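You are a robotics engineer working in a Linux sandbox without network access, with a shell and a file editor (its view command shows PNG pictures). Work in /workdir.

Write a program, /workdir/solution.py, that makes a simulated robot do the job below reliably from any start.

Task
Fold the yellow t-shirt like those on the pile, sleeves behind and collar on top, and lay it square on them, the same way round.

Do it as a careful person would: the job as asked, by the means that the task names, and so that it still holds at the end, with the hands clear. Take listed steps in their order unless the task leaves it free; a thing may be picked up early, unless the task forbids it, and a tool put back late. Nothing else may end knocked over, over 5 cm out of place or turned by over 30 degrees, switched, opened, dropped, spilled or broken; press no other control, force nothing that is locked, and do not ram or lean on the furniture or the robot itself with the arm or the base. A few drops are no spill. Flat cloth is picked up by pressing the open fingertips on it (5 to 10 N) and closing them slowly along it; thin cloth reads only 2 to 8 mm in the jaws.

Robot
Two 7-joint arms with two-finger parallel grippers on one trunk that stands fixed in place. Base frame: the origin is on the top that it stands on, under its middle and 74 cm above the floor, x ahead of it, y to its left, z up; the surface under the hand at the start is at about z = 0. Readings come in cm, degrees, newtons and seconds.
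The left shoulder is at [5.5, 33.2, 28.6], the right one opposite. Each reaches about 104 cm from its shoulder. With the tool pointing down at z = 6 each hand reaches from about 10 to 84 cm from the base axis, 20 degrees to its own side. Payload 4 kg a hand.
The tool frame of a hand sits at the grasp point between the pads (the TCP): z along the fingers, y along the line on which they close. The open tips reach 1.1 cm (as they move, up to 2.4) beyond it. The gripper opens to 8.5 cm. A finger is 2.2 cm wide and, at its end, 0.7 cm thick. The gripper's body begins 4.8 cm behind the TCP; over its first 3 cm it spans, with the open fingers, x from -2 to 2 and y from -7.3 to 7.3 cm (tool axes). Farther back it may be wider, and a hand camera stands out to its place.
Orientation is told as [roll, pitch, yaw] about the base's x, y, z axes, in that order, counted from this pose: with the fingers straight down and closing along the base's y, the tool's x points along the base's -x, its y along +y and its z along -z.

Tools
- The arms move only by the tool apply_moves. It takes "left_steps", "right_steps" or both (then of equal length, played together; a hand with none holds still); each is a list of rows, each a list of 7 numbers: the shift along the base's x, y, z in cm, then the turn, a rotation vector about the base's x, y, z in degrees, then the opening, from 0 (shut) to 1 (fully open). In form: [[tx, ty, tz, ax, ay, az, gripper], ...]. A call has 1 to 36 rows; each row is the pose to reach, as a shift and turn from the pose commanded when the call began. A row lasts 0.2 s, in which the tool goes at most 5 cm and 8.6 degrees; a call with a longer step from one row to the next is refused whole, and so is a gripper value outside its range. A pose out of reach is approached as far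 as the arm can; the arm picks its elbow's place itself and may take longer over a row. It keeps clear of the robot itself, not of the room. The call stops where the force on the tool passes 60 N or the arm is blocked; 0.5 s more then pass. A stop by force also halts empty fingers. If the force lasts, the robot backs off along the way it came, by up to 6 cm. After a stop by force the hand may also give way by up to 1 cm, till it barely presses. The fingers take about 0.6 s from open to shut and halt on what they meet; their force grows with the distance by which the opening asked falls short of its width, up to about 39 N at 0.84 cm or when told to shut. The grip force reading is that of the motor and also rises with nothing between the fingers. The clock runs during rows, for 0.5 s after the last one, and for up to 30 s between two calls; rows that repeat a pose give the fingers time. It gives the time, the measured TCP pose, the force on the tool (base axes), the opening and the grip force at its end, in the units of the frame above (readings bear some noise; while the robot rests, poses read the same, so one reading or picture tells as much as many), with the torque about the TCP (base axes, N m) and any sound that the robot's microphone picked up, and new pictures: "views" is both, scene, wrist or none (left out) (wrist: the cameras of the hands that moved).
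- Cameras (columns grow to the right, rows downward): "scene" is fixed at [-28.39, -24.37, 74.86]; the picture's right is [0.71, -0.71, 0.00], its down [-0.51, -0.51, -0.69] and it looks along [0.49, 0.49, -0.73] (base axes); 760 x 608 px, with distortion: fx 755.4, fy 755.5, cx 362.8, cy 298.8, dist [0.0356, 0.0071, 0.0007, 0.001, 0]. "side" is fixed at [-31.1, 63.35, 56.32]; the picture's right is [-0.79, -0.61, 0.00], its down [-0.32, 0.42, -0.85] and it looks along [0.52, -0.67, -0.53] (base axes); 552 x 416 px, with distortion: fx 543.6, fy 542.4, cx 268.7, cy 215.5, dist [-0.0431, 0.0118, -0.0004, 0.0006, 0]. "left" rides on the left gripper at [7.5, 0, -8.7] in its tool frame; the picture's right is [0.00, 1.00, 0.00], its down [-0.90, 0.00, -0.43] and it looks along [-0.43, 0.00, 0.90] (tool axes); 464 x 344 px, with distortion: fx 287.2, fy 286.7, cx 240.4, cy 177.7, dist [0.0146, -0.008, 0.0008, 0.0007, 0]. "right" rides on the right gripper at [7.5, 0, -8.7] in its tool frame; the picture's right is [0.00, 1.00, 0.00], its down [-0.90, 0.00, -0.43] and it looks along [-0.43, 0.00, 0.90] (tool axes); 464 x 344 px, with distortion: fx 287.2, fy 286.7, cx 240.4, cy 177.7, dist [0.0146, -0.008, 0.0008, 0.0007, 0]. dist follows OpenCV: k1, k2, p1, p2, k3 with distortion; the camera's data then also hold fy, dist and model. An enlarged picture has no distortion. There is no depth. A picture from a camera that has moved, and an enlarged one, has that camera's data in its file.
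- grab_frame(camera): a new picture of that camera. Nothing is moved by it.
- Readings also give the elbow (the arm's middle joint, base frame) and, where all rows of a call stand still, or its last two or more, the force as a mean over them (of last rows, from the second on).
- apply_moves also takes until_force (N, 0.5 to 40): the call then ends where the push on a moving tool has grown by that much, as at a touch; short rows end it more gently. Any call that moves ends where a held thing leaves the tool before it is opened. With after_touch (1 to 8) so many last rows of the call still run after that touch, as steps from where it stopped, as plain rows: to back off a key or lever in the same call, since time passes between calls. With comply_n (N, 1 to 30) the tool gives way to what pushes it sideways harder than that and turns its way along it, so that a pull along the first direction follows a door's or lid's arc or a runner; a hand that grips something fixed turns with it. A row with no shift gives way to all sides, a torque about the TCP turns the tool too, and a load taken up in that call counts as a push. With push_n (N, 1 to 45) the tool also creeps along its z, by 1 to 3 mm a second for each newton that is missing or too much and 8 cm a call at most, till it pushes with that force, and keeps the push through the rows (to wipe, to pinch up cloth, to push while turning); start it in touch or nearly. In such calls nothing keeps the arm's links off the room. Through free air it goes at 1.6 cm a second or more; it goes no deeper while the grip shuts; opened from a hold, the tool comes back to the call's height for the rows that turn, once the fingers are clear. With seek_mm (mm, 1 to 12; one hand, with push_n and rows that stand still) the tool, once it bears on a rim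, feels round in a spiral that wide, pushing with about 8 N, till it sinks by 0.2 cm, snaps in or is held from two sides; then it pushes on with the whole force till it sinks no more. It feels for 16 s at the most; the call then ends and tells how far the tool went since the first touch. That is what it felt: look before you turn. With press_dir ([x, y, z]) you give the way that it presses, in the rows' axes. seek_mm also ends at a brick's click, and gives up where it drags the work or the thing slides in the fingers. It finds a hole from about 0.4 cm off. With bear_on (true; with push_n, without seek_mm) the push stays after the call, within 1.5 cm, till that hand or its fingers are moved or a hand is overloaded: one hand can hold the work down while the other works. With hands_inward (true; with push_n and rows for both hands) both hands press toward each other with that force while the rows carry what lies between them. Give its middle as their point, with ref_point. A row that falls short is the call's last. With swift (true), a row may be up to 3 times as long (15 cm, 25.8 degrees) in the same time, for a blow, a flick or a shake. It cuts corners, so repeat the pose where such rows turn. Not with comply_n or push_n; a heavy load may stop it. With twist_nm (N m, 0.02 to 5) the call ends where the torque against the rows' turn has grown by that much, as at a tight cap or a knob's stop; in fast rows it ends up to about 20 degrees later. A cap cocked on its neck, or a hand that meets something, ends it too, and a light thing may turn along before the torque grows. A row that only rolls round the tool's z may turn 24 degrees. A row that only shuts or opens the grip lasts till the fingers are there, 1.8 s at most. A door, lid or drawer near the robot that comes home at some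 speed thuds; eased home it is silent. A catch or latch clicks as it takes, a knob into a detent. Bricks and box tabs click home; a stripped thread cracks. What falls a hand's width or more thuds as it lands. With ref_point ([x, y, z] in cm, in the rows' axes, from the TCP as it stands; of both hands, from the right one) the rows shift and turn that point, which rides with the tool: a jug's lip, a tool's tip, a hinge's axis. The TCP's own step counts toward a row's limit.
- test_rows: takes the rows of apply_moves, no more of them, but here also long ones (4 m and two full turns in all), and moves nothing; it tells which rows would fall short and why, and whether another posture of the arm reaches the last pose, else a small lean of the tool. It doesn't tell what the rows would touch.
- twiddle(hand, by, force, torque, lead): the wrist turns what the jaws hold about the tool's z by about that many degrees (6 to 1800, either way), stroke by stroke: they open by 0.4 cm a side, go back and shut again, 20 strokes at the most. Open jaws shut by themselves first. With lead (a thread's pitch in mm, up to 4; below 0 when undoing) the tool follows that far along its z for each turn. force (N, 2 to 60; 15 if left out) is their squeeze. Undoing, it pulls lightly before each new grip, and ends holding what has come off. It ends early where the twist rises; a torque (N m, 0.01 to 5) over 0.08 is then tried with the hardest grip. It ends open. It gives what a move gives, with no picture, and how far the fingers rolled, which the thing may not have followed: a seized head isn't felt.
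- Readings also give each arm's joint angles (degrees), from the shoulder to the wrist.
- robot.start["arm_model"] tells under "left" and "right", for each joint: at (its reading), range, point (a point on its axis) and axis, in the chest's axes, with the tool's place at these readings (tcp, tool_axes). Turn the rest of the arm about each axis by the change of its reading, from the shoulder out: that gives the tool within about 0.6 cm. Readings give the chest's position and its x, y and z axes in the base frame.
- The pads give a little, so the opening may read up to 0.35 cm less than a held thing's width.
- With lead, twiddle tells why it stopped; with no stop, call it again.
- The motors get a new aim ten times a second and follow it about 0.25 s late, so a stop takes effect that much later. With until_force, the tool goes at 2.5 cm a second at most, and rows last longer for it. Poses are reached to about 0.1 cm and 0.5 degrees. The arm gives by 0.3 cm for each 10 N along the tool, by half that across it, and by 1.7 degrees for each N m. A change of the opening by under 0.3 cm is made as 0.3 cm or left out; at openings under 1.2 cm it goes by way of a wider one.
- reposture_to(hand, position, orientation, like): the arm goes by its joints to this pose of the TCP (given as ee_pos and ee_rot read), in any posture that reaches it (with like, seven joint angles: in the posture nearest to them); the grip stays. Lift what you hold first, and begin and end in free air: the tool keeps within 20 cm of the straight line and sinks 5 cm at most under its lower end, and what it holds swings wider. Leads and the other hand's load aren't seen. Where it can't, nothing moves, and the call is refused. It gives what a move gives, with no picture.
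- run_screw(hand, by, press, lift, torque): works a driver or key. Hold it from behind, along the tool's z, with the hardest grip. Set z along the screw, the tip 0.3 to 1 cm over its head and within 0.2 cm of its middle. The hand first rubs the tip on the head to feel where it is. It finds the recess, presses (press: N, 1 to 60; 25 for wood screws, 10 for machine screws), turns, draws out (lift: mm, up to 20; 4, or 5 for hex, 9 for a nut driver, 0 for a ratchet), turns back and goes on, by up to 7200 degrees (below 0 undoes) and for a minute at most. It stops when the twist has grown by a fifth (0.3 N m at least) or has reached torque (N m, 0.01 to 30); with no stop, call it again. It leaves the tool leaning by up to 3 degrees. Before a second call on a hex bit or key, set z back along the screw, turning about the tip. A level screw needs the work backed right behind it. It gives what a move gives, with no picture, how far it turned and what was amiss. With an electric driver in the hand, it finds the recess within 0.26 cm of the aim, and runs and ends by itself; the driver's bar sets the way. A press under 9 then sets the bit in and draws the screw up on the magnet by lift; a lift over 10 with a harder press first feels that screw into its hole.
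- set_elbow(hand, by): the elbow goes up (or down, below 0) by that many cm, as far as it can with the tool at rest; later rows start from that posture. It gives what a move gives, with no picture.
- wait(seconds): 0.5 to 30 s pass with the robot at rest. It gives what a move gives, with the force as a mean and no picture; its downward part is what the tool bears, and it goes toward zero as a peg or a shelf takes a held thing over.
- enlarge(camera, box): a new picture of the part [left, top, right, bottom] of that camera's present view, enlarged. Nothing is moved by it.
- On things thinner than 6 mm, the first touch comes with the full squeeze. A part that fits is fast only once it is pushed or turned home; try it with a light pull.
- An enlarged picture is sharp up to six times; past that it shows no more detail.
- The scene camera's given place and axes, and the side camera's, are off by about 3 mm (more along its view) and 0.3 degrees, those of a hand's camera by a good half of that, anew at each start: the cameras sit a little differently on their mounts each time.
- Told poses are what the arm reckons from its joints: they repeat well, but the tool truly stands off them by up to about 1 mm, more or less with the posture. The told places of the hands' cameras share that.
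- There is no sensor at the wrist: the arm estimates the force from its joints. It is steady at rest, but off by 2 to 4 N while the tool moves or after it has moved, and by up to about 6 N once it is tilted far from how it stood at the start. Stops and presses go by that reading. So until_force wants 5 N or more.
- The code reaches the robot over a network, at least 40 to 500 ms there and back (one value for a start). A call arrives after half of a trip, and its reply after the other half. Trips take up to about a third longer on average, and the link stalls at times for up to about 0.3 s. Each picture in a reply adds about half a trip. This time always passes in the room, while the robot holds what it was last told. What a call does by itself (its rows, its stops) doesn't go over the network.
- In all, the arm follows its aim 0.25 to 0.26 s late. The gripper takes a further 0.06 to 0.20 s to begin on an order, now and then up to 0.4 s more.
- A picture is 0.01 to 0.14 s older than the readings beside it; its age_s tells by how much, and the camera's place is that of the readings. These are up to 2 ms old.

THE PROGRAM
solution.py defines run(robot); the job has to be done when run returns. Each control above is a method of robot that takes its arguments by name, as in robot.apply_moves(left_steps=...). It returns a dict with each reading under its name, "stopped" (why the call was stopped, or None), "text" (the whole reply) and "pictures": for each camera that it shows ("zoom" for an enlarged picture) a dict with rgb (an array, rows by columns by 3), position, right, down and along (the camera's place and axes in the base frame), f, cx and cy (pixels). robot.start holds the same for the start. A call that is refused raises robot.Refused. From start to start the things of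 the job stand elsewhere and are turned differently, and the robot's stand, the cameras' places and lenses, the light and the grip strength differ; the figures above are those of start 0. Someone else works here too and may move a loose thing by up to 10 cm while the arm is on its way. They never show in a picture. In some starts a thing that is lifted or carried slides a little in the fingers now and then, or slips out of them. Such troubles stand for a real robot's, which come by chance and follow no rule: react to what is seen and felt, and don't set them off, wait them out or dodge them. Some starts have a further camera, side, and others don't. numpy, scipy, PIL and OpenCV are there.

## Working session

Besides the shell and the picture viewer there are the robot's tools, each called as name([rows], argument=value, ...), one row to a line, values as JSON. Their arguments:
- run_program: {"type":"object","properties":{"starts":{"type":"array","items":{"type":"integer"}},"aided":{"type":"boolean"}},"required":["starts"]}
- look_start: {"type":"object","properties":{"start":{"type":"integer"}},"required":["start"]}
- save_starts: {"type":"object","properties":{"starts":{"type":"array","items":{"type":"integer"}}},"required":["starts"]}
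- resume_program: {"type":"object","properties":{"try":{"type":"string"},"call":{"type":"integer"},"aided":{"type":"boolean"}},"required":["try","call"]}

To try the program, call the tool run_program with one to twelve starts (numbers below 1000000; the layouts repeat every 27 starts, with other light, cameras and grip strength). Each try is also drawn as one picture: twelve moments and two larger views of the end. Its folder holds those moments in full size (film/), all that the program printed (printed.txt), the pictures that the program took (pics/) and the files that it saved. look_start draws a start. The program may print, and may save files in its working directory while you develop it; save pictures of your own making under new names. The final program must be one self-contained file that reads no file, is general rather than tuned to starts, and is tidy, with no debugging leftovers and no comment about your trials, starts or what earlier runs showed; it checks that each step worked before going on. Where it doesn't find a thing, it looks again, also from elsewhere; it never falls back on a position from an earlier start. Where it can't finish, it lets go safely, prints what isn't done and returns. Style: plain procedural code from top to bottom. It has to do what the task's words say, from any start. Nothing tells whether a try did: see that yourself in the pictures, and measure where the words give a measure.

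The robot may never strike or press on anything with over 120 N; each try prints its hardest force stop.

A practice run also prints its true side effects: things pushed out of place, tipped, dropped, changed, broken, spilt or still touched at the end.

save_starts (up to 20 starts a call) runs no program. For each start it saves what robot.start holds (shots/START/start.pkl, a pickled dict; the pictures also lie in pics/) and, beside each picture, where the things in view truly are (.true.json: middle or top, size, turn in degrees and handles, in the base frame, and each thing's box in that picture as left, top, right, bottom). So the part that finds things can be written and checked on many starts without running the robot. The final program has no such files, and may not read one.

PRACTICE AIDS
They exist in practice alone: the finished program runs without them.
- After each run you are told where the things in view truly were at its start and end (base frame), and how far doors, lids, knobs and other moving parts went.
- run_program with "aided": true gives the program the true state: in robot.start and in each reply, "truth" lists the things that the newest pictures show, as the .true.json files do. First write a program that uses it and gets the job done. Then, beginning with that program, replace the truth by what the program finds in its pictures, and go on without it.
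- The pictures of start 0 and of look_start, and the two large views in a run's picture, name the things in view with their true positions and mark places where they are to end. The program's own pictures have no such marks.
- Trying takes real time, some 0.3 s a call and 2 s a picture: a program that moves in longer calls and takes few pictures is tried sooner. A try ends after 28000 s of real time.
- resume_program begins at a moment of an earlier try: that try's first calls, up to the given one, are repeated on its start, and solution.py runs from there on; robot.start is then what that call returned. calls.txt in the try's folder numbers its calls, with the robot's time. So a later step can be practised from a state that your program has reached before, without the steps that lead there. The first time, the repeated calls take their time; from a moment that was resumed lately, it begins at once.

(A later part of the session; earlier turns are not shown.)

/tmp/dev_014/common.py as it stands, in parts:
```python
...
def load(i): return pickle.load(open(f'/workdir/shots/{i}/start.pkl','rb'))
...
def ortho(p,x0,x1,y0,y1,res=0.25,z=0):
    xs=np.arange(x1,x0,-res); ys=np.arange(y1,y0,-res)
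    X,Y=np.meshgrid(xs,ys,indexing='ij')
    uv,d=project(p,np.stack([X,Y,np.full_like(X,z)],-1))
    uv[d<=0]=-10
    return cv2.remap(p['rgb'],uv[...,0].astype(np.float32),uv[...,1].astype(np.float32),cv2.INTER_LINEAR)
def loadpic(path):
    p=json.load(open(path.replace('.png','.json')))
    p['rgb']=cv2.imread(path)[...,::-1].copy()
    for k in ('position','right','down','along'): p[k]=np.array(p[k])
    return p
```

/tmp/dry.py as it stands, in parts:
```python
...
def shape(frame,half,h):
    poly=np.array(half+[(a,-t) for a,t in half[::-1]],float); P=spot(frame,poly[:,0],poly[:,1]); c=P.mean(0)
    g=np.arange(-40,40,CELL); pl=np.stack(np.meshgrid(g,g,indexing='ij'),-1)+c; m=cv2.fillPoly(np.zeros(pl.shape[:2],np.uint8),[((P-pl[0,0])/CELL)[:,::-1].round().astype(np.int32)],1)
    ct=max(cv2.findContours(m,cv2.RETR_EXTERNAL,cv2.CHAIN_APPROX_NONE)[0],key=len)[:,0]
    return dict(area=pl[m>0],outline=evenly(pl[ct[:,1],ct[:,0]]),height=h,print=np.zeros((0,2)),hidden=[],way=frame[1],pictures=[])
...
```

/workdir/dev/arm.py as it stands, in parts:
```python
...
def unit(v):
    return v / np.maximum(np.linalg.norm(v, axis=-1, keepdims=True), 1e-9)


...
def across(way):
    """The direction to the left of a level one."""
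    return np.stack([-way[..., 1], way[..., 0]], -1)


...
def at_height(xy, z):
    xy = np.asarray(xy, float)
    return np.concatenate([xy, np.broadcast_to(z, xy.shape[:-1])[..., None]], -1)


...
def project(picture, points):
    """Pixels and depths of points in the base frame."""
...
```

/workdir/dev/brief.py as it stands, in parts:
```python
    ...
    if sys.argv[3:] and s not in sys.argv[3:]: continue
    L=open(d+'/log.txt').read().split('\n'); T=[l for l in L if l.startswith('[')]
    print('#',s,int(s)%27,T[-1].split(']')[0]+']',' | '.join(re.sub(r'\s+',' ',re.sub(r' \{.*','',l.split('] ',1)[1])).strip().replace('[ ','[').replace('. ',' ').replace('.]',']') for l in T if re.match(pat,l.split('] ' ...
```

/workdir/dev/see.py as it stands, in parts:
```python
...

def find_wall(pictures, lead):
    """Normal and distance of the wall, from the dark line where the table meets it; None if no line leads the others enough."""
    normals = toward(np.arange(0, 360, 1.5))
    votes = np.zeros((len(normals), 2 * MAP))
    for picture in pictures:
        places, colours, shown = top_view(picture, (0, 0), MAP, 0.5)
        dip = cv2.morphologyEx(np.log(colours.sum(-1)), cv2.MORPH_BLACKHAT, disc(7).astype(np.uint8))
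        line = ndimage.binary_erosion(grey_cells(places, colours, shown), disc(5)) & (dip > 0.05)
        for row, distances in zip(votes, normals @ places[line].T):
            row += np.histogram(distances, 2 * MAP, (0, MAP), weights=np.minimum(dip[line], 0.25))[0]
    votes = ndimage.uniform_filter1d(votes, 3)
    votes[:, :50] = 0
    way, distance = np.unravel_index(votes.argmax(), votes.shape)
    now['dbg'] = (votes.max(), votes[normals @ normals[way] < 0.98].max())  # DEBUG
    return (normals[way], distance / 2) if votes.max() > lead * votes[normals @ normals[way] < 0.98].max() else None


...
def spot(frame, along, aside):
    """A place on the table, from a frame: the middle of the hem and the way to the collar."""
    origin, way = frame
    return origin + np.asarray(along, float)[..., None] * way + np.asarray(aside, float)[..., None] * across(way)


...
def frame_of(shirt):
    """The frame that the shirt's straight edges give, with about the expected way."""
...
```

```bash
cd /workdir; for r in 006_start5 007_start5 008_start5 010_start5 011_start5 012_start5; do echo "=== $r"; sed -n '/^def run/,$p' runs/$r/solution.py | grep -v '^\s*$' | cut -c1-170 | head -34; done | head -150
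```

```text
=== 006_start5
def run(robot):
    init(robot); v=(S['n']//27)%8
    span=[42,44,46,44,44,44,48,44][v]; nclose=[2,2,2,1,3,2,2,2][v]; sp=[3,3,3,3,3,2,3,4.5][v]
    go('above',right=[((16,15,9),toolR(0),0.6),((16,15,6.5),None,None)],left=[((40,45,25),toolR(-90),0.5),(None,None,None)])
    go('down',right=[((16,15,2),None,None)],speed=1,kw=dict(until_force=5))
    z=pose('right')[0][2]
    go('slide',right=[((40,12,z),None,None,8),((40,12,10),None,None),((40,5,12),toolR(-30),0.4)],views='wrist')
    c=np.array(S['Y']['own_corners'])
    a=c[2]+[0,-0.3,0]; b=c[3]+[-1.5,0.3,0]
    go('down',right=[((a[0],a[1],8),toolR(-90),0.4),((a[0],a[1],2.35),None,None,3)],left=[((b[0],b[1],8),toolR(-120),0.4),((b[0],b[1],2.35),None,None,3)],views='wrist')
    go('close',right=[((a[0],a[1],2.45),None,0,nclose)],left=[((b[0],b[1],2.45),None,0,nclose)],views='wrist')
    y0=17
    go('lift',right=[((42,y0-14,25),toolR(-90,10,30),0),((46,y0-span/2,44),toolR(-90,30,30),0)],left=[((42,y0+14,25),toolR(-90,10,0),0),((46,y0+span/2,44),toolR(-90,30,0)
    go('lay',speed=sp,right=[((52,y0-span/2,36),toolR(-90,30,30),0),((40,y0-span/2,20),toolR(-90,10,30),0),((20,y0-span/2,4),toolR(-90,0,30),0)],left=[((52,y0+span/2,36),
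    go('off',right=[(None,None,0.5,2),((20,y0-span/2,12),None,None),((36,17,34),toolR(-90,20,90+180),1)],left=[(None,None,0.5,2),((22,y0+span/2,12),None,None),((36,52,25)
=== 007_start5
def run(robot):
    init(robot); v=(S['n']//27)
    if v>=9: return walk(robot)
    go('above',right=[((16,15,9),toolR(0),0.6),((16,15,6.5),None,None)],left=[((40,45,25),toolR(-90),0.5),(None,None,None)])
    go('down',right=[((16,15,2),None,None)],speed=1,kw=dict(until_force=5))
    z=pose('right')[0][2]
    go('slide',right=[((40,12,z),None,None,8),((40,12,10),None,None),((40,5,12),toolR(-30),0.4)],views='wrist')
    c=np.array(S['Y']['own_corners'])
    pinch(right=(c[2]+[0,-0.3,0],-90),left=(c[3]+[-1.5,0.3,0],-120))
    y0=17
    def two(x,z,span,yr=-90,yl=-90): return W('right',(x,y0-span/2,z),yr,0),W('left',(x,y0+span/2,z),yl,0)
    L=[two(42,22,28),two(48,36,44),two(48,29,44),two(36,15,44),two(22,4,44)]
    go('lay',speed=3.5,right=[l[0] for l in L],left=[l[1] for l in L])
    release('left','right'); look('left',(34,17),W('right',(36,-12,15),-90,0.4))
    c,N,Hm,a,b=frame()
    ins=[1.5,1.5,2.2][v%3]; yl,yr=[(-90,-90),(-135,-135),(-90,-90)][v%3]
    pl=c[0]+a*ins-b*ins; pr=c[1]+a*ins+b*ins
    pinch(left=(pl,yl),right=(pr,yr)); w=np.linalg.norm(pl-pr)
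    L=[two(x,z,w,yr,yl) for x,z in ((41,14),(30,28),(24,42),(22,36),(34,20),(46,7),(51,3.2))]
    go('hem',speed=3.5,right=[l[0] for l in L],left=[l[1] for l in L])
    release('left','right'); look('left',(34,17),W('right',(36,-12,15),-90,0.4))
    c,N,Hm,a,b=frame()
    def mirror(p,s): return p-2*b*((p-Hm)@b-s*9)
    mode=v//3
    T={}
    for s,hi,si in ((1,0,3),(-1,1,2)):
        ph=c[hi]+a*2-b*s*1.2; d=(N-c[si])/np.linalg.norm(N-c[si]); ps=c[si]+d*1.5-a*2
        T[s]=(ph,mirror(ph,s),ps,mirror(ps,s))
    def single(h,p,q,yaw,hgt,z1):
        pinch(**{h:(p,yaw)}); go('fold',**{h:arc(h,p,q,yaw,hgt,z1)}); release(h)
    if mode<2:
        for s,h in ((1,'left'),(-1,'right')):
            ph,qh,ps,qs=T[s]
            for step in ('sh' if mode==0 else 'hs'):
=== 008_start5
def run(robot):
    init(robot); v=(S['n']//27)
    stage1(); flap(v)
=== 010_start5
def run(robot):
    th,r,s1,s2,w,kind=V[setup(robot)//27%12]; room['wall']=(np.array([1.,0]),59)
    stage1(np.array([31.,18]),170); hem_turn(th,r,s1)
    c,N,o,a,b=frame(); L=(N-o)@a
    side(o,a,1,w,s2); side(o,a,-1,w,s2); look(o,a,w=15,dist=42)
    half(o,a,kind); pts=yellow_points(look(o,a,w=15,dist=42),1.2)
    transfer(pts,-a if kind=='H2' else a,kind!='H2')
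=== 011_start5
def run(robot): guarded(lambda:main(robot))
=== 012_start5
def run(robot): guarded(lambda:main(robot))
```

```bash
cd /workdir; sed -n '/^def flap/,/^def run/p' runs/008_start5/solution.py | cut -c1-200; for r in 010 011 012; do grep -A5 '^V=' runs/${r}_start5/solution.py | cut -c1-330 | head -5; done; sed -n '/^def hem_turn/,/^def side/p' runs/012_start5/solution.py | cut -c1-220
```

```text
V=[(90,26,0,0,17,'H1'),(105,25,0,0,17,'H3'),(90,29,0,0,17,'H4'),(120,23,0,0,17,'H2'),(75,28,0,1,17,'H1'),(100,27,1,1,17,'H4'),
   (105,28,0,0,16,'H1'),(90,23,0,0,16,'H3'),(115,26,0,0,18,'H1'),(90,32,0,1,16,'H4'),(100,25,1,0,16,'H1'),(100,26,0,0,16,'H2')]
def run(robot):
    th,r,s1,s2,w,kind=V[setup(robot)//27%12]; room['wall']=(np.array([1.,0]),59)
    stage1(np.array([31.,18]),170); hem_turn(th,r,s1)
```

```bash
cd /workdir; grep -n '^def ' runs/008_start5/solution.py | cut -c1-40 | tr '\n' ' '; echo; grep -A26 'def flap' runs/008_start5/solution.py | cut -c1-210; echo; grep -n '^def ' runs/012_start5/solution.py | cut -d: -f2 | cut -c5-30 | tail -22 | tr '\n' ' '; grep -A12 'def hem_turn' runs/010_start5/solution.py | cut -c1-240;  grep -A14 'def main' runs/012_start5/solution.py | cut -c1-240
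```

```text
3:def run(robot): 

main(robot) run(robot) def main(robot):
    v=setup(robot)//27%12; room['wall']=(np.array([1.,0]),59)
    a=toward(180); o=np.array([30.,13])-19.25*a
    stage1(o+9*a,a); hem_turn(*HEM[v])
    c,N,o,a,b=frame()
    side(o,a,1,17.3,**SIDE[v]); side(o,a,-1,17.3,**SIDE[v])
    top,a=half2(yellow_points(look(o,a,w=15,dist=42)),a,**HALF[v])
    pts=yellow_points(look(top,a,-23,3,w=14,dist=40),1.2)
    if v%2:
        p=pts.mean(0); q=p+[14,-2]; slide_stack(p,q,heading(a)+90*(v//2%2),[5,5,8,8,12,12][v//2])
        pts=yellow_points(look(q,a,-13,13,w=14,dist=40),1.2)
    transfer2(pts,a,**TR[v])
def run(robot): guarded(lambda:main(robot))
```

```bash
cd /workdir; head -c 600 runs/008_start5/solution.py; echo; grep -A24 'def flap' dev/*.py | cut -d- -f2- | cut -c1-220 | head -40; grep -h -A9 'def hem_turn' dev/*.py | cut -c1-240 | head -24; grep -h -A3 '^HEM' runs/01[12]_start5/solution.py | cut -c1-400
```

```text
import sys; sys.path.insert(0,'/workdir/dev')
from base1 import *
def run(robot):
    init(robot); v=(S['n']//27)
    stage1(); flap(v)

dev/base1.py:def flap(v):
    c=np.array(S['Y']['own_corners'])[:,:2]; N=np.array(S['Y']['neck'][:2]); xf=N[0]-7.6; y0=N[1]
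    # (hands, lateral, distance of the free edge from the fold, lean, tip height, opening, shift)
    two,lat,edge,lean,zt,g,push=[(0,0,7.8,0,0.45,0.45,0),(0,0,7.8,0,0.65,0.45,0),(0,0,7.8,0,0.25,0.45,0),(0,0,7.8,35,0.45,0.35,2.5),
      (1,9,8.3,0,0.25,0.4,0),(1,9,8.3,0,0.45,0.4,0),(1,9,8.3,0,0.65,0.4,0),(1,9,8.3,35,0.45,0.35,2.5),(1,9,8.3,35,0.3,0.35,2.5),(1,12,6.8,0,0.5,0.4,0),(1,12,6.8,20,0.4,0.35,2.0),(0,5.3,9.8,0,0.55,0.4,0)][v]
    hands=[('left',1),('right',-1)] if two else [('right',1)]
    if not two: go('away',left=[W('left',(36,45,20),-90,0.4)])
    A={};B={};C={};R={}
    for h,s in hands:
        R[h]=toolR(-90 if h=='left' or not two else 90,lean,180) if not(two and h=='right') else toolR(-90,lean,180)
        w=g*8.5/2; l=np.radians(lean)
        low=np.array([xf+edge+(1.0 if lean else 0.7),y0+s*lat,zt+0.7*np.sin(l)])   # inner corner of the finger beyond the edge
        mid=low+w*np.array([-np.cos(l),0,np.sin(l)])
        p=tip(mid,R[h],g); A[h]=[(p+[0,0,5],R[h],g),(p,R[h],g,3)]
        if push: A[h].append((p-[push,0,0],R[h],g,4))
        q=tip(low-[push,0,0],R[h],0) if lean else tip(mid,R[h],0)
        B[h]=[(q,R[h],0,3 if lean else 1)]
        r=q[0]-xf; C[h]=[]
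        for k in range(1,7):
            t=np.pi*k/6; Rk=toolR(-90,lean*(1-k/6),180)
            pp=np.array([xf+r*np.cos(t)-1.0*k/6,q[1],3.0+0.8*r*np.sin(t)])
            C[h].append((pp,Rk if k<4 else auto(h,pp,-90),0))
    go('down',**A,views='wrist'); go('close',**B,views='wrist'); go('flip',**C,views='wrist'); release(*C)
    look('left',(34,17),W('right',(36,-12,15),-90,0.4))
def hem_turn(th,r,drag,swift=0):
    c,N,Hm,a,b=frame(); a=unit(np.array([[0,-1],[1,0]])@(c[0]-c[1])); a*=np.sign(a@(N-Hm)); F=((c[2]+c[3])/2-Hm)@a
    carry('hem',hem_grips(c[:2],a,F,th,r,drag),opening=0.35,swift=5*swift); look(Hm-drag*a,a)
def side_grips(o,a,b,hem,tip,width,deep=0.7,wipe=3.5,hk=0.8,inset=1.8,skew=0):
    G=[]
    ph,cl,off={0:(hem+inset*a-deep*b,b,1.5),45:(hem+1.3*a-1.3*b,b-a,1.0),90:(hem+0.7*a-1.4*b,a,0.8)}[skew]
    for p,z,cl,off in ((tip-0.7*b-1.8*a,1.4,b,1.5),(ph,0.9,cl,off)):
        t=(p-o)@b; land=width+0.7-(t-off); rho=(t-land)/2
        G.append(dict(path=arc(p,p-b*(t-land),hk*rho+0.3,z1=z),closing=heading(cl),wipe=(*(-b*wipe),0.7)))
    return G
HEM=[(120,23,0),(105,24,1),(120,23,1),(110,24,0),(120,21,0),(100,25,1),(120,24.5,0),(110,22,0),(90,24,1),(120,23,0),(115,23,0),(120,23,1)]
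d=dict
SIDE=[(17,d(),d()),(17,d(wipe=0),d(wipe=0)),(17,d(skew=45),d(skew=45)),(17,d(skew=90),d(skew=90)),(16,d(),d()),(18,d(),d()),
      (17,d(deep=0.1),d(deep=1.3)),(17,d(single=1),d(single=1)),(16,d(single=1),d(single=1)),(16,d(skew=45),d(skew=90)),(17,d(hk=1.1),d(hk=0.5)),(16.5,d(inset=4),d(inset=4))]
--
HEM=[(105,24,12),(105,24,12),(110,23,12),(95,25,12),(90,26,12),(80,26,12),(105,22,12),(100,24,14),(90,29,12),(70,26,12),(100,24,10),(90,23,12)]
d=dict
SIDE=[d(),d(deep=.2),d(hk=1.1),d(deep=.2,hk=1.1),d(inset=1.2),d(deep=.4,wipe=5)]*2
HALF=[d(),d(short=5),d(deep=.5),d(hk=11),d(hk=16),d(wipe=0,short=2.5)]*2
```

```bash
cd /workdir; cat dev/looks.py | cut -c1-200; ls runs/012_start5 runs/012_start5/pics runs/007_start5/pics runs/010_start5/pics | tr '\n' ' '; grep -h -A7 'def hem_grips' dev/*.py | cut -c1-240
```

```text
import sys,glob,re; sys.path.insert(0,'/workdir/dev')
from common import *
# ortho views of the grab_frame looks of several runs:  box res slice per_row runprefix [starts]
rows=[]
x0,x1,y0,y1=[float(v) for v in sys.argv[1].split(',')]; res=float(sys.argv[2]); sel=eval('np.s_['+sys.argv[3]+']'); per=int(sys.argv[4])
ds=sorted(glob.glob('/workdir/runs/'+sys.argv[5]+'_start*'),key=lambda d:int(re.findall(r'start(\d+)',d)[0]))
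if sys.argv[6:]: ds=[d for d in ds if re.findall(r'start(\d+)',d)[0] in sys.argv[6:]]
for d in ds:
    r=[]; grabs={int(l.split()[0]) for l in open(d+'/calls.txt') if 'grab_frame' in l}
    for f in sorted(glob.glob(d+'/pics/*_left.png')+glob.glob(d+'/pics/*_right.png')):
        p=loadpic(f); k=int(f.split('/')[-1][:3])
        if p['position'][2]>33 and k and not glob.glob(f[:f.rindex('_')]+'_scene.png'):
            o=ortho(p,x0,x1,y0,y1,res,0.5); o=np.clip(o*(170/np.percentile(o.max(2),95)),0,255).astype(np.uint8); cv2.putText(o,d.split('start')[-1]+' '+f.split('/')[-1][:5],(3,14),0,0.5,(255,0,0),1);
    rows.append(r[sel])
n=max(len(r) for r in rows); z=0*o
rows=[np.hstack(r+[z]*(n-len(r))) for r in rows]
while len(rows)%per: rows.append(0*rows[0])
cv2.imwrite('/workdir/dev/v.png',np.vstack([np.hstack(rows[k:k+per]) for k in range(0,len(rows),per)])[...,::-1])
runs/007_start5/pics: 000_left.json 000_left.png 000_right.json 000_right.png 000_scene.json 000_scene.png 000_side.json 000_side.png 004_right.json 004_right.png 007_left.json 007_left.png 007_right.json 007_right.png 011_left.json 011_left.png 011_right.json 011_right.png 011_scene.json 011_scene.png 013_left.json 013_left.png 013_right.json 013_right.png 018_left.json 018_left.png 018_right.json 018_right.png 018_scene.json 018_scene.png 020_left.json 020_left.png 026_left.json 026_left.png 030_left.json 030_left.png 030_scene.json 030_scene.png 034_right.json 034_right.png 039_right.json 039_right.png 043_left.json 043_left.png 043_right.json 043_right.png 043_scene.json 043_scene.png  runs/010_start5/pics: 000_left.json 000_left.png 000_right.json 000_right.png 000_scene.json 000_scene.png 000_side.json 000_side.png 017_right.json 017_right.png 032_right.json 032_right.png 059_left.json 059_left.png 073_left.json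 073_left.png 079_right.json 079_right.png 080_right.json 080_right.png 080_scene.json 080_scene.png 087_left.json 087_left.png  runs/012_start5: calls.txt film film.png log.txt pics printed.txt solution.py  runs/012_start5/pics: 000_left.json 000_left.png 000_right.json 000_right.png 000_scene.json 000_scene.png 000_side.json 000_side.png 018_right.json 018_right.png 034_right.json 034_right.png 062_left.json 062_left.png 074_right.json 074_right.png 086_right.json 086_right.png def hem_grips(hem,a,F,th,r,drag,inset=2.0):
    G=[]; Hm=hem.mean(0)
    for p in [k+inset*unit(Hm-k) for k in hem]:
        p=p+0.6*a; r0=F-2.0; f=p+(F-0.6)*a
        up=[(*(f-a*np.cos(np.radians(t))*(r0+(r-r0)*min(1,t/60))),np.sin(np.radians(t))*(r0+(r-r0)*min(1,t/60))) for t in np.linspace(0,th,6)[1:]]
        dn=[(*(f-a*3),r*0.88),(*(f-a*(F*0.62+drag*0.2)),r*0.6),(*(p-a*(drag*0.45-1.5)),5),(*(p-a*(drag-1.5)),0.8)]
        G.append(dict(path=np.array([(*p,0.1)]+up+dn),closing=heading(a),wipe=(*(-a*1.0),0.5)))
    return G
```

```bash
cd /workdir; for r in 010 011 012; do python dev/looks.py 2,64,-18,46 0.33 1:2 12 $r; cp dev/v.png /tmp/m$r.png; done; python dev/looks.py 2,64,-18,46 0.33 1:2 12 007 5 32 59 86 113 140 167 194 221; cp dev/v.png /tmp/m007.png; python - <<'E'
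import cv2,numpy as np
I=[cv2.imread(f'/tmp/m{r}.png') for r in ('007','010','011','012')]
print([i.shape for i in I]); w=max(i.shape[1] for i in I)
cv2.imwrite('/workdir/dev/v.png',np.vstack([np.pad(i,((0,0),(0,w-i.shape[1]),(0,0))) for i in I]))
E
```

```text
[(188, 2328, 3), (188, 2328, 3), (188, 2328, 3), (188, 2328, 3)]Traceback (most recent call last):
  File "/workdir/dev/looks.py", line 15, in <module>
    n=max(len(r) for r in rows); z=0*o
                                     ^
NameError: name 'o' is not defined
```

View /workdir/dev/v.png

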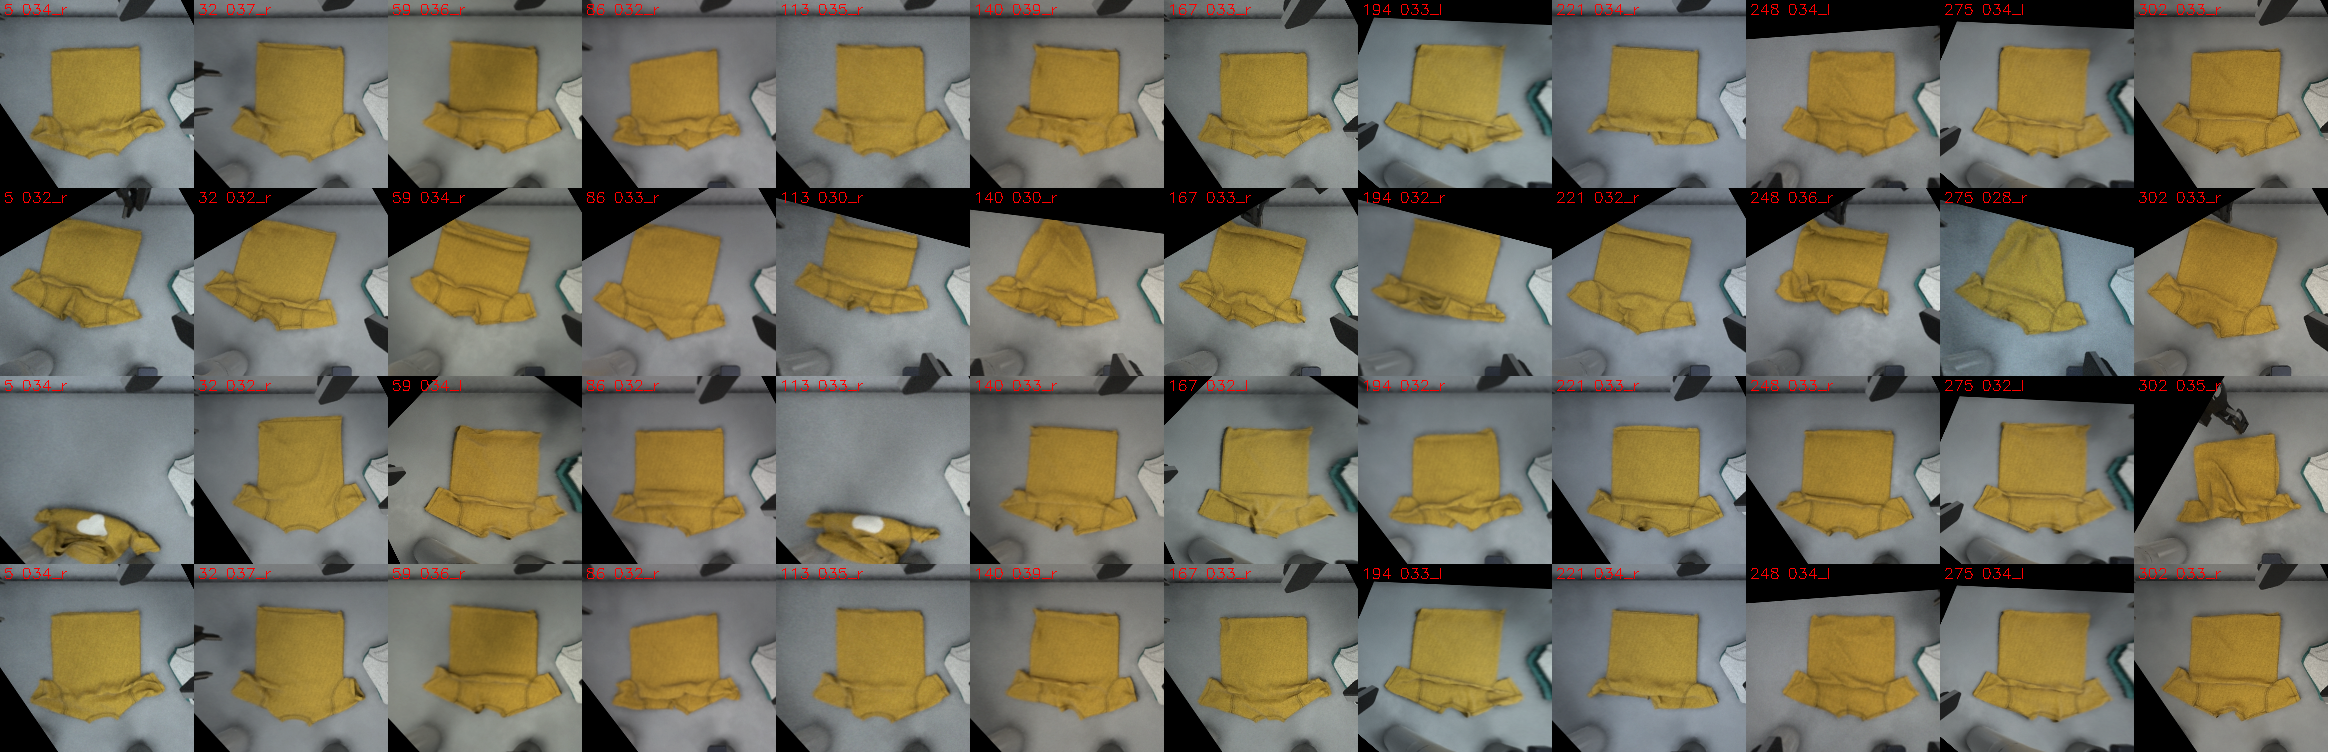

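```bash
cd /workdir; cat > /tmp/q1.py <<'E'
import sys,re,glob,pickle; sys.path.insert(0,'/workdir/dev')
from see import *
rows=[]
for s in '325 354 329 338 368 355 333 361 342 374'.split():
    d=glob.glob(f'/workdir/runs/{sys.argv[1]}_start{s}')[0]; L=open(d+'/log.txt').read().split('=== lay')[1].split('carried')[0].split('\n')
    own=[eval(re.search(r'own (\[\[.*\]\])',l)[1]) for l in L if ' own ' in l]
    H=[(l.split()[0],eval(re.search(r'\[.*?\]',l)[0]),eval(re.findall(r'\[.*?\]',l)[1]),float(re.search(r'open (\S+)',l)[1])) for l in L if re.match(r'\s+(left|right) ',l)]
    plan=eval(re.search(r'\{.*\}',[l for l in L if '] plan' in l][0])[0]); c=np.array(own[0])[:,:2]
    out=[]
    for k in (2,3):
        h=min(plan,key=lambda h:np.linalg.norm(np.array(plan[h][0][:2])-c[k])); u=unit(c[3]-c[2]); off=np.array(plan[h][0][:2])-c[k]
        hs=[x for x in H if x[0]==h]; out.append(f"c{k} off {off@u:.1f} {off@across(u):.1f} skew {plan[h][2]} open {hs[1][3]} {hs[2][3]} endrot {np.round(hs[2][2])}")
    print(s,' | '.join(out))
    tag,sh,rm,Y,more=pickle.load(open(d+'/state03.pkl','rb')); fr=frame_of(sh); g=np.arange(31,13,-0.08); t=np.arange(26,-26,-0.08)
    pl=spot(fr,g[:,None]+0*t,t[None]+0*g[:,None]); v=cv2.remap(sh['pictures'][0]['rgb'],project(sh['pictures'][0],at_height(pl,0.7))[0].astype(np.float32),None,cv2.INTER_CUBIC).astype(float)
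    v=np.clip(v*(225/np.percentile(v.max(2),95)),0,255).astype(np.uint8); cv2.putText(v,s,(3,14),0,0.5,(255,0,0),1); rows.append(v)
cv2.imwrite('/workdir/dev/v.png',np.hstack([np.vstack(rows[:5]),np.vstack(rows[5:])])[...,::-1])
E
python /tmp/q1.py 019
```

```text
325 c2 off -0.6 0.0 skew 0 open 0.43 0.41 endrot [  4.  20. -77.] | c3 off 0.3 1.2 skew 0 open 0.2 0.2 endrot [  12.   21. -150.]
354 c2 off -0.4 -0.7 skew 0 open 0.4 0.24 endrot [  8.  19. -77.] | c3 off 0.2 1.7 skew 0 open 0.15 0.15 endrot [ -9. -22.  23.]
329 c2 off -0.2 -0.8 skew 0 open 0.32 0.32 endrot [16. 18. 71.] | c3 off 0.6 1.2 skew 150 open 0.2 0.2 endrot [-27.   7. -41.]
338 c2 off 0.5 -0.7 skew 0 open 0.39 0.35 endrot [  6.  20. -71.] | c3 off 0.9 1.7 skew 0 open 0.2 0.2 endrot [  14.   19. -144.]
368 c2 off 1.3 -0.4 skew 0 open 0.32 0.29 endrot [  8.   9. -76.] | c3 off 0.4 1.8 skew 0 open 0.16 0.16 endrot [ -5. -31.  29.]
355 c2 off 0.2 -0.5 skew 0 open 0.37 0.37 endrot [20. 29. 18.] | c3 off 0.6 1.4 skew 0 open 0.18 0.18 endrot [ -0.  10. -66.]
333 c2 off 0.3 0.1 skew 30 open 0.23 0.23 endrot [-24. -13. 179.] | c3 off 0.7 1.7 skew 0 open 0.16 0.16 endrot [ 0.  0. 74.]
361 c2 off 0.3 -0.4 skew 30 open 0.65 0.32 endrot [ 16. -18. 108.] | c3 off 0.3 1.4 skew 0 open 0.2 0.2 endrot [15. 15.  6.]
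342 c2 off -0.9 -0.6 skew 60 open 0.25 0.25 endrot [-25.  33. 111.] | c3 off 0.6 1.5 skew 150 open 0.2 0.17 endrot [-20.  -5. -46.]
374 c2 off 0.5 -0.0 skew 30 open 0.24 0.24 endrot [-23.  34. 114.] | c3 off 0.2 1.7 skew 150 open 0.21 0.21 endrot [ 23.  -6. 164.]
```

View /workdir/dev/v.png

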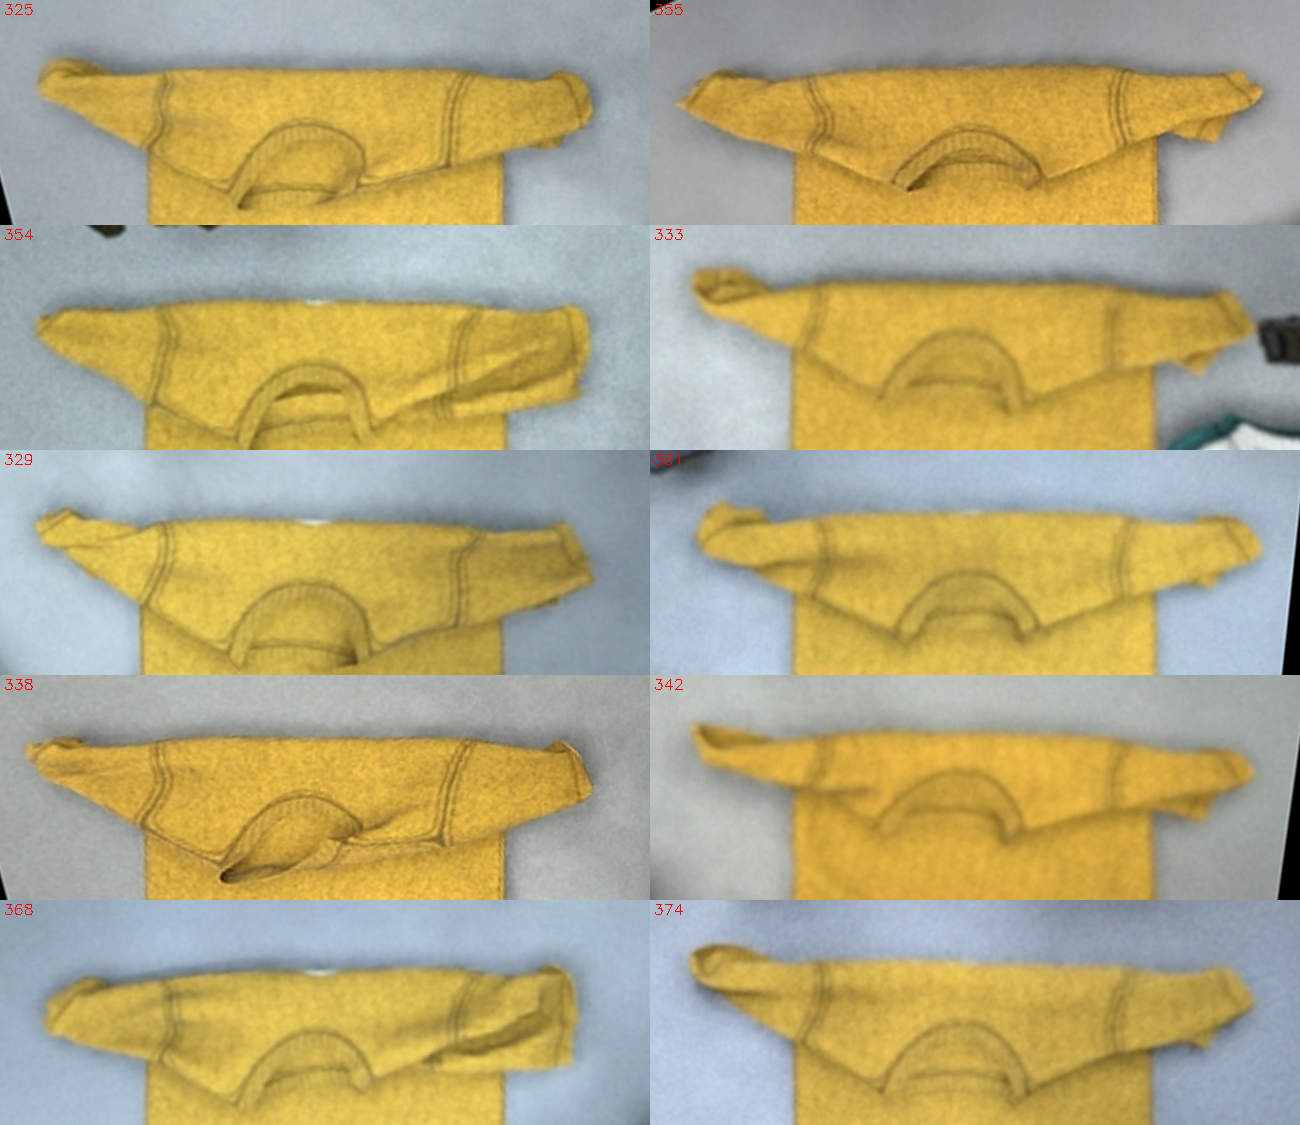

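```bash
cd /workdir; python - <<'E'
import sys,glob; sys.path.insert(0,'dev')
from common import *
o=[]
for s in (5,32,59,86,113,140,167,194):
    f=sorted(glob.glob(f'/workdir/runs/007_start{s}/pics/*_scene.png'))[2].replace('scene','left'); p=loadpic(f)
    v=ortho(p,4,64,-14,48,0.22,0.5); o.append(np.clip(v*(200/np.percentile(v.max(2),95)),0,255).astype(np.uint8))
cv2.imwrite('dev/v.png',np.vstack([np.hstack(o[:4]),np.hstack(o[4:])])[...,::-1])
E
```

```text
(no output)
```

View /workdir/dev/v.png

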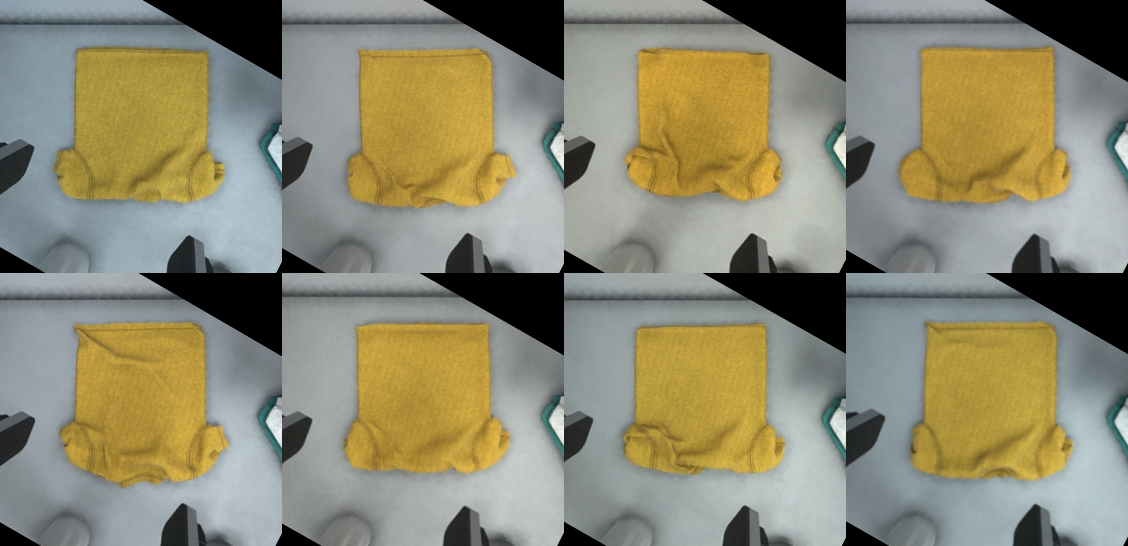

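```bash
cd /workdir; for d in runs/019_*; do echo ${d#*start} $(grep -m1 '] survey' $d/log.txt | cut -d']' -f2- ) looks $(sed '/] survey/q' $d/log.txt | grep -c '] look') $(sed '/] survey/q' $d/log.txt | grep '] look' | awk '{printf "%d ",$5}'); done; cat dev/fake.py | cut -c1-220; grep -h -m2 -i 'short\|reach' runs/018_start5/log.txt runs/018_start5/printed.txt | cut -c1-400 | head -4
```

```text
325 survey 45 44.0 [59. 23.] [-19. 10.] [22. -5.] looks 4 12 11 8 2
326 survey 44 44.0 [120. 46.] [ 12. -13.] [ 42. -23.] looks 8 10 13 1 20 6 5 10 2
329 survey 0 59.0 [103. 26.] [12. 16.] [ 30. -20.] looks 4 12 13 5 15
333 survey 45 45.0 [112. 43.] [ 8. -15.] [ 45. -22.] looks 8 9 13 1 20 1 2 5 2
338 survey 44 44.0 [55. 19.] [-13. 12.] [24. -5.] looks 4 12 10 16 2
342 survey 180 49.0 [56. 20.] [ -7. -15.] [-20. 28.] looks 4 10 14 1 20
354 survey 46 44.5 [90. 40.] [-16. 13.] [21. -5.] looks 6 12 21 14 5 3 17
355 survey 45 44.0 [80. 23.] [ 10. -14.] [ 44. -27.] looks 4 9 12 7 1
361 survey 0 59.0 [115. 27.] [11. 16.] [ 28. -18.] looks 4 12 9 5 15
368 survey 44 43.5 [47. 19.] [-14. 10.] [25. -5.] looks 4 12 14 17 2
374 survey -179 54.5 [97. 27.] [-10. -13.] [-23. 15.] looks 8 9 13 1 16 5 3 5 2
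377 survey 45 45.0 [79. 25.] [ 8. -15.] [ 41. -24.] looks 4 9 12 8 1
# kinematic stand-in for the robot, to catch bugs before a run
import sys,os,copy; sys.path.insert(0,'/workdir/dev')
import numpy as np, common, kin
from scipy.spatial.transform import Rotation as Rot
class Fake:
    class Refused(Exception): pass
    def __init__(s,i):
        s.start=common.load(i); s.start['truth']=list(common.truth(i).values()); s.r=dict(s.start,left_opening=.2,right_opening=.2); s.q={h:np.array(s.r[h+'_joint angles']) for h in('left','right')}
    def rep(s,dt):
        s.r=dict(s.r); s.r['t']=round(s.r['t']+dt,1)
        for h,q in s.q.items():
            p,R,_,_=kin.fk(h,q); s.r[h+'_ee_pos']=np.round(p,2).tolist(); s.r[h+'_ee_rot']=np.round(Rot.from_matrix(R@kin.R0).as_euler('xyz',degrees=True),1).tolist(); s.r[h+'_joint angles']=np.round(q,1).tolist()
        return s.r
    def reposture_to(s,hand,position,orientation,like):
        s.q[hand]=np.array(like); return s.rep(2)
    def apply_moves(s,**k):
        for h in s.q:
            if h+'_steps' in k:
                rows=np.array(k[h+'_steps']); assert len(rows)<=36; d=np.diff(np.r_[np.zeros((1,7)),rows],axis=0); assert np.linalg.norm(d[:,:3],axis=1).max()<=5
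                p,R,_,_=kin.fk(h,s.q[h])
                for r in rows: s.q[h],e=kin.ik(h,s.q[h],p+r[:3],Rot.from_rotvec(r[3:6],degrees=True).as_matrix()@R)
        return s.rep(0.5+0.2*len(rows))
    def grab_frame(s,camera): return s.r
     SHORT ["right hand out of reach, approached as far as the arm can: row 1 (row 1: the arm would meet the robot's body; short by 1.6 cm and 0.0 degrees)"]
     SHORT ["right hand out of reach, approached as far as the arm can: row 1 (row 1: the arm would meet the robot's body; short by 1.2 cm and 0.0 degrees)"]
{'stopped': None, 'text': "right hand would fall short: row 12, 13, 14 (row 12: the arm would meet the robot's body; short by 0.5 cm and 0.0 degrees; no clear posture reaches the last pose from here; it does with the tool turned by [-8.0, 12.0, -3.0] degrees about the base axes)", 'right hand would fall short': "row 12, 13, 14 (row 12: the arm would meet the robot's body; short by 0.5 cm and 0.0 d
```

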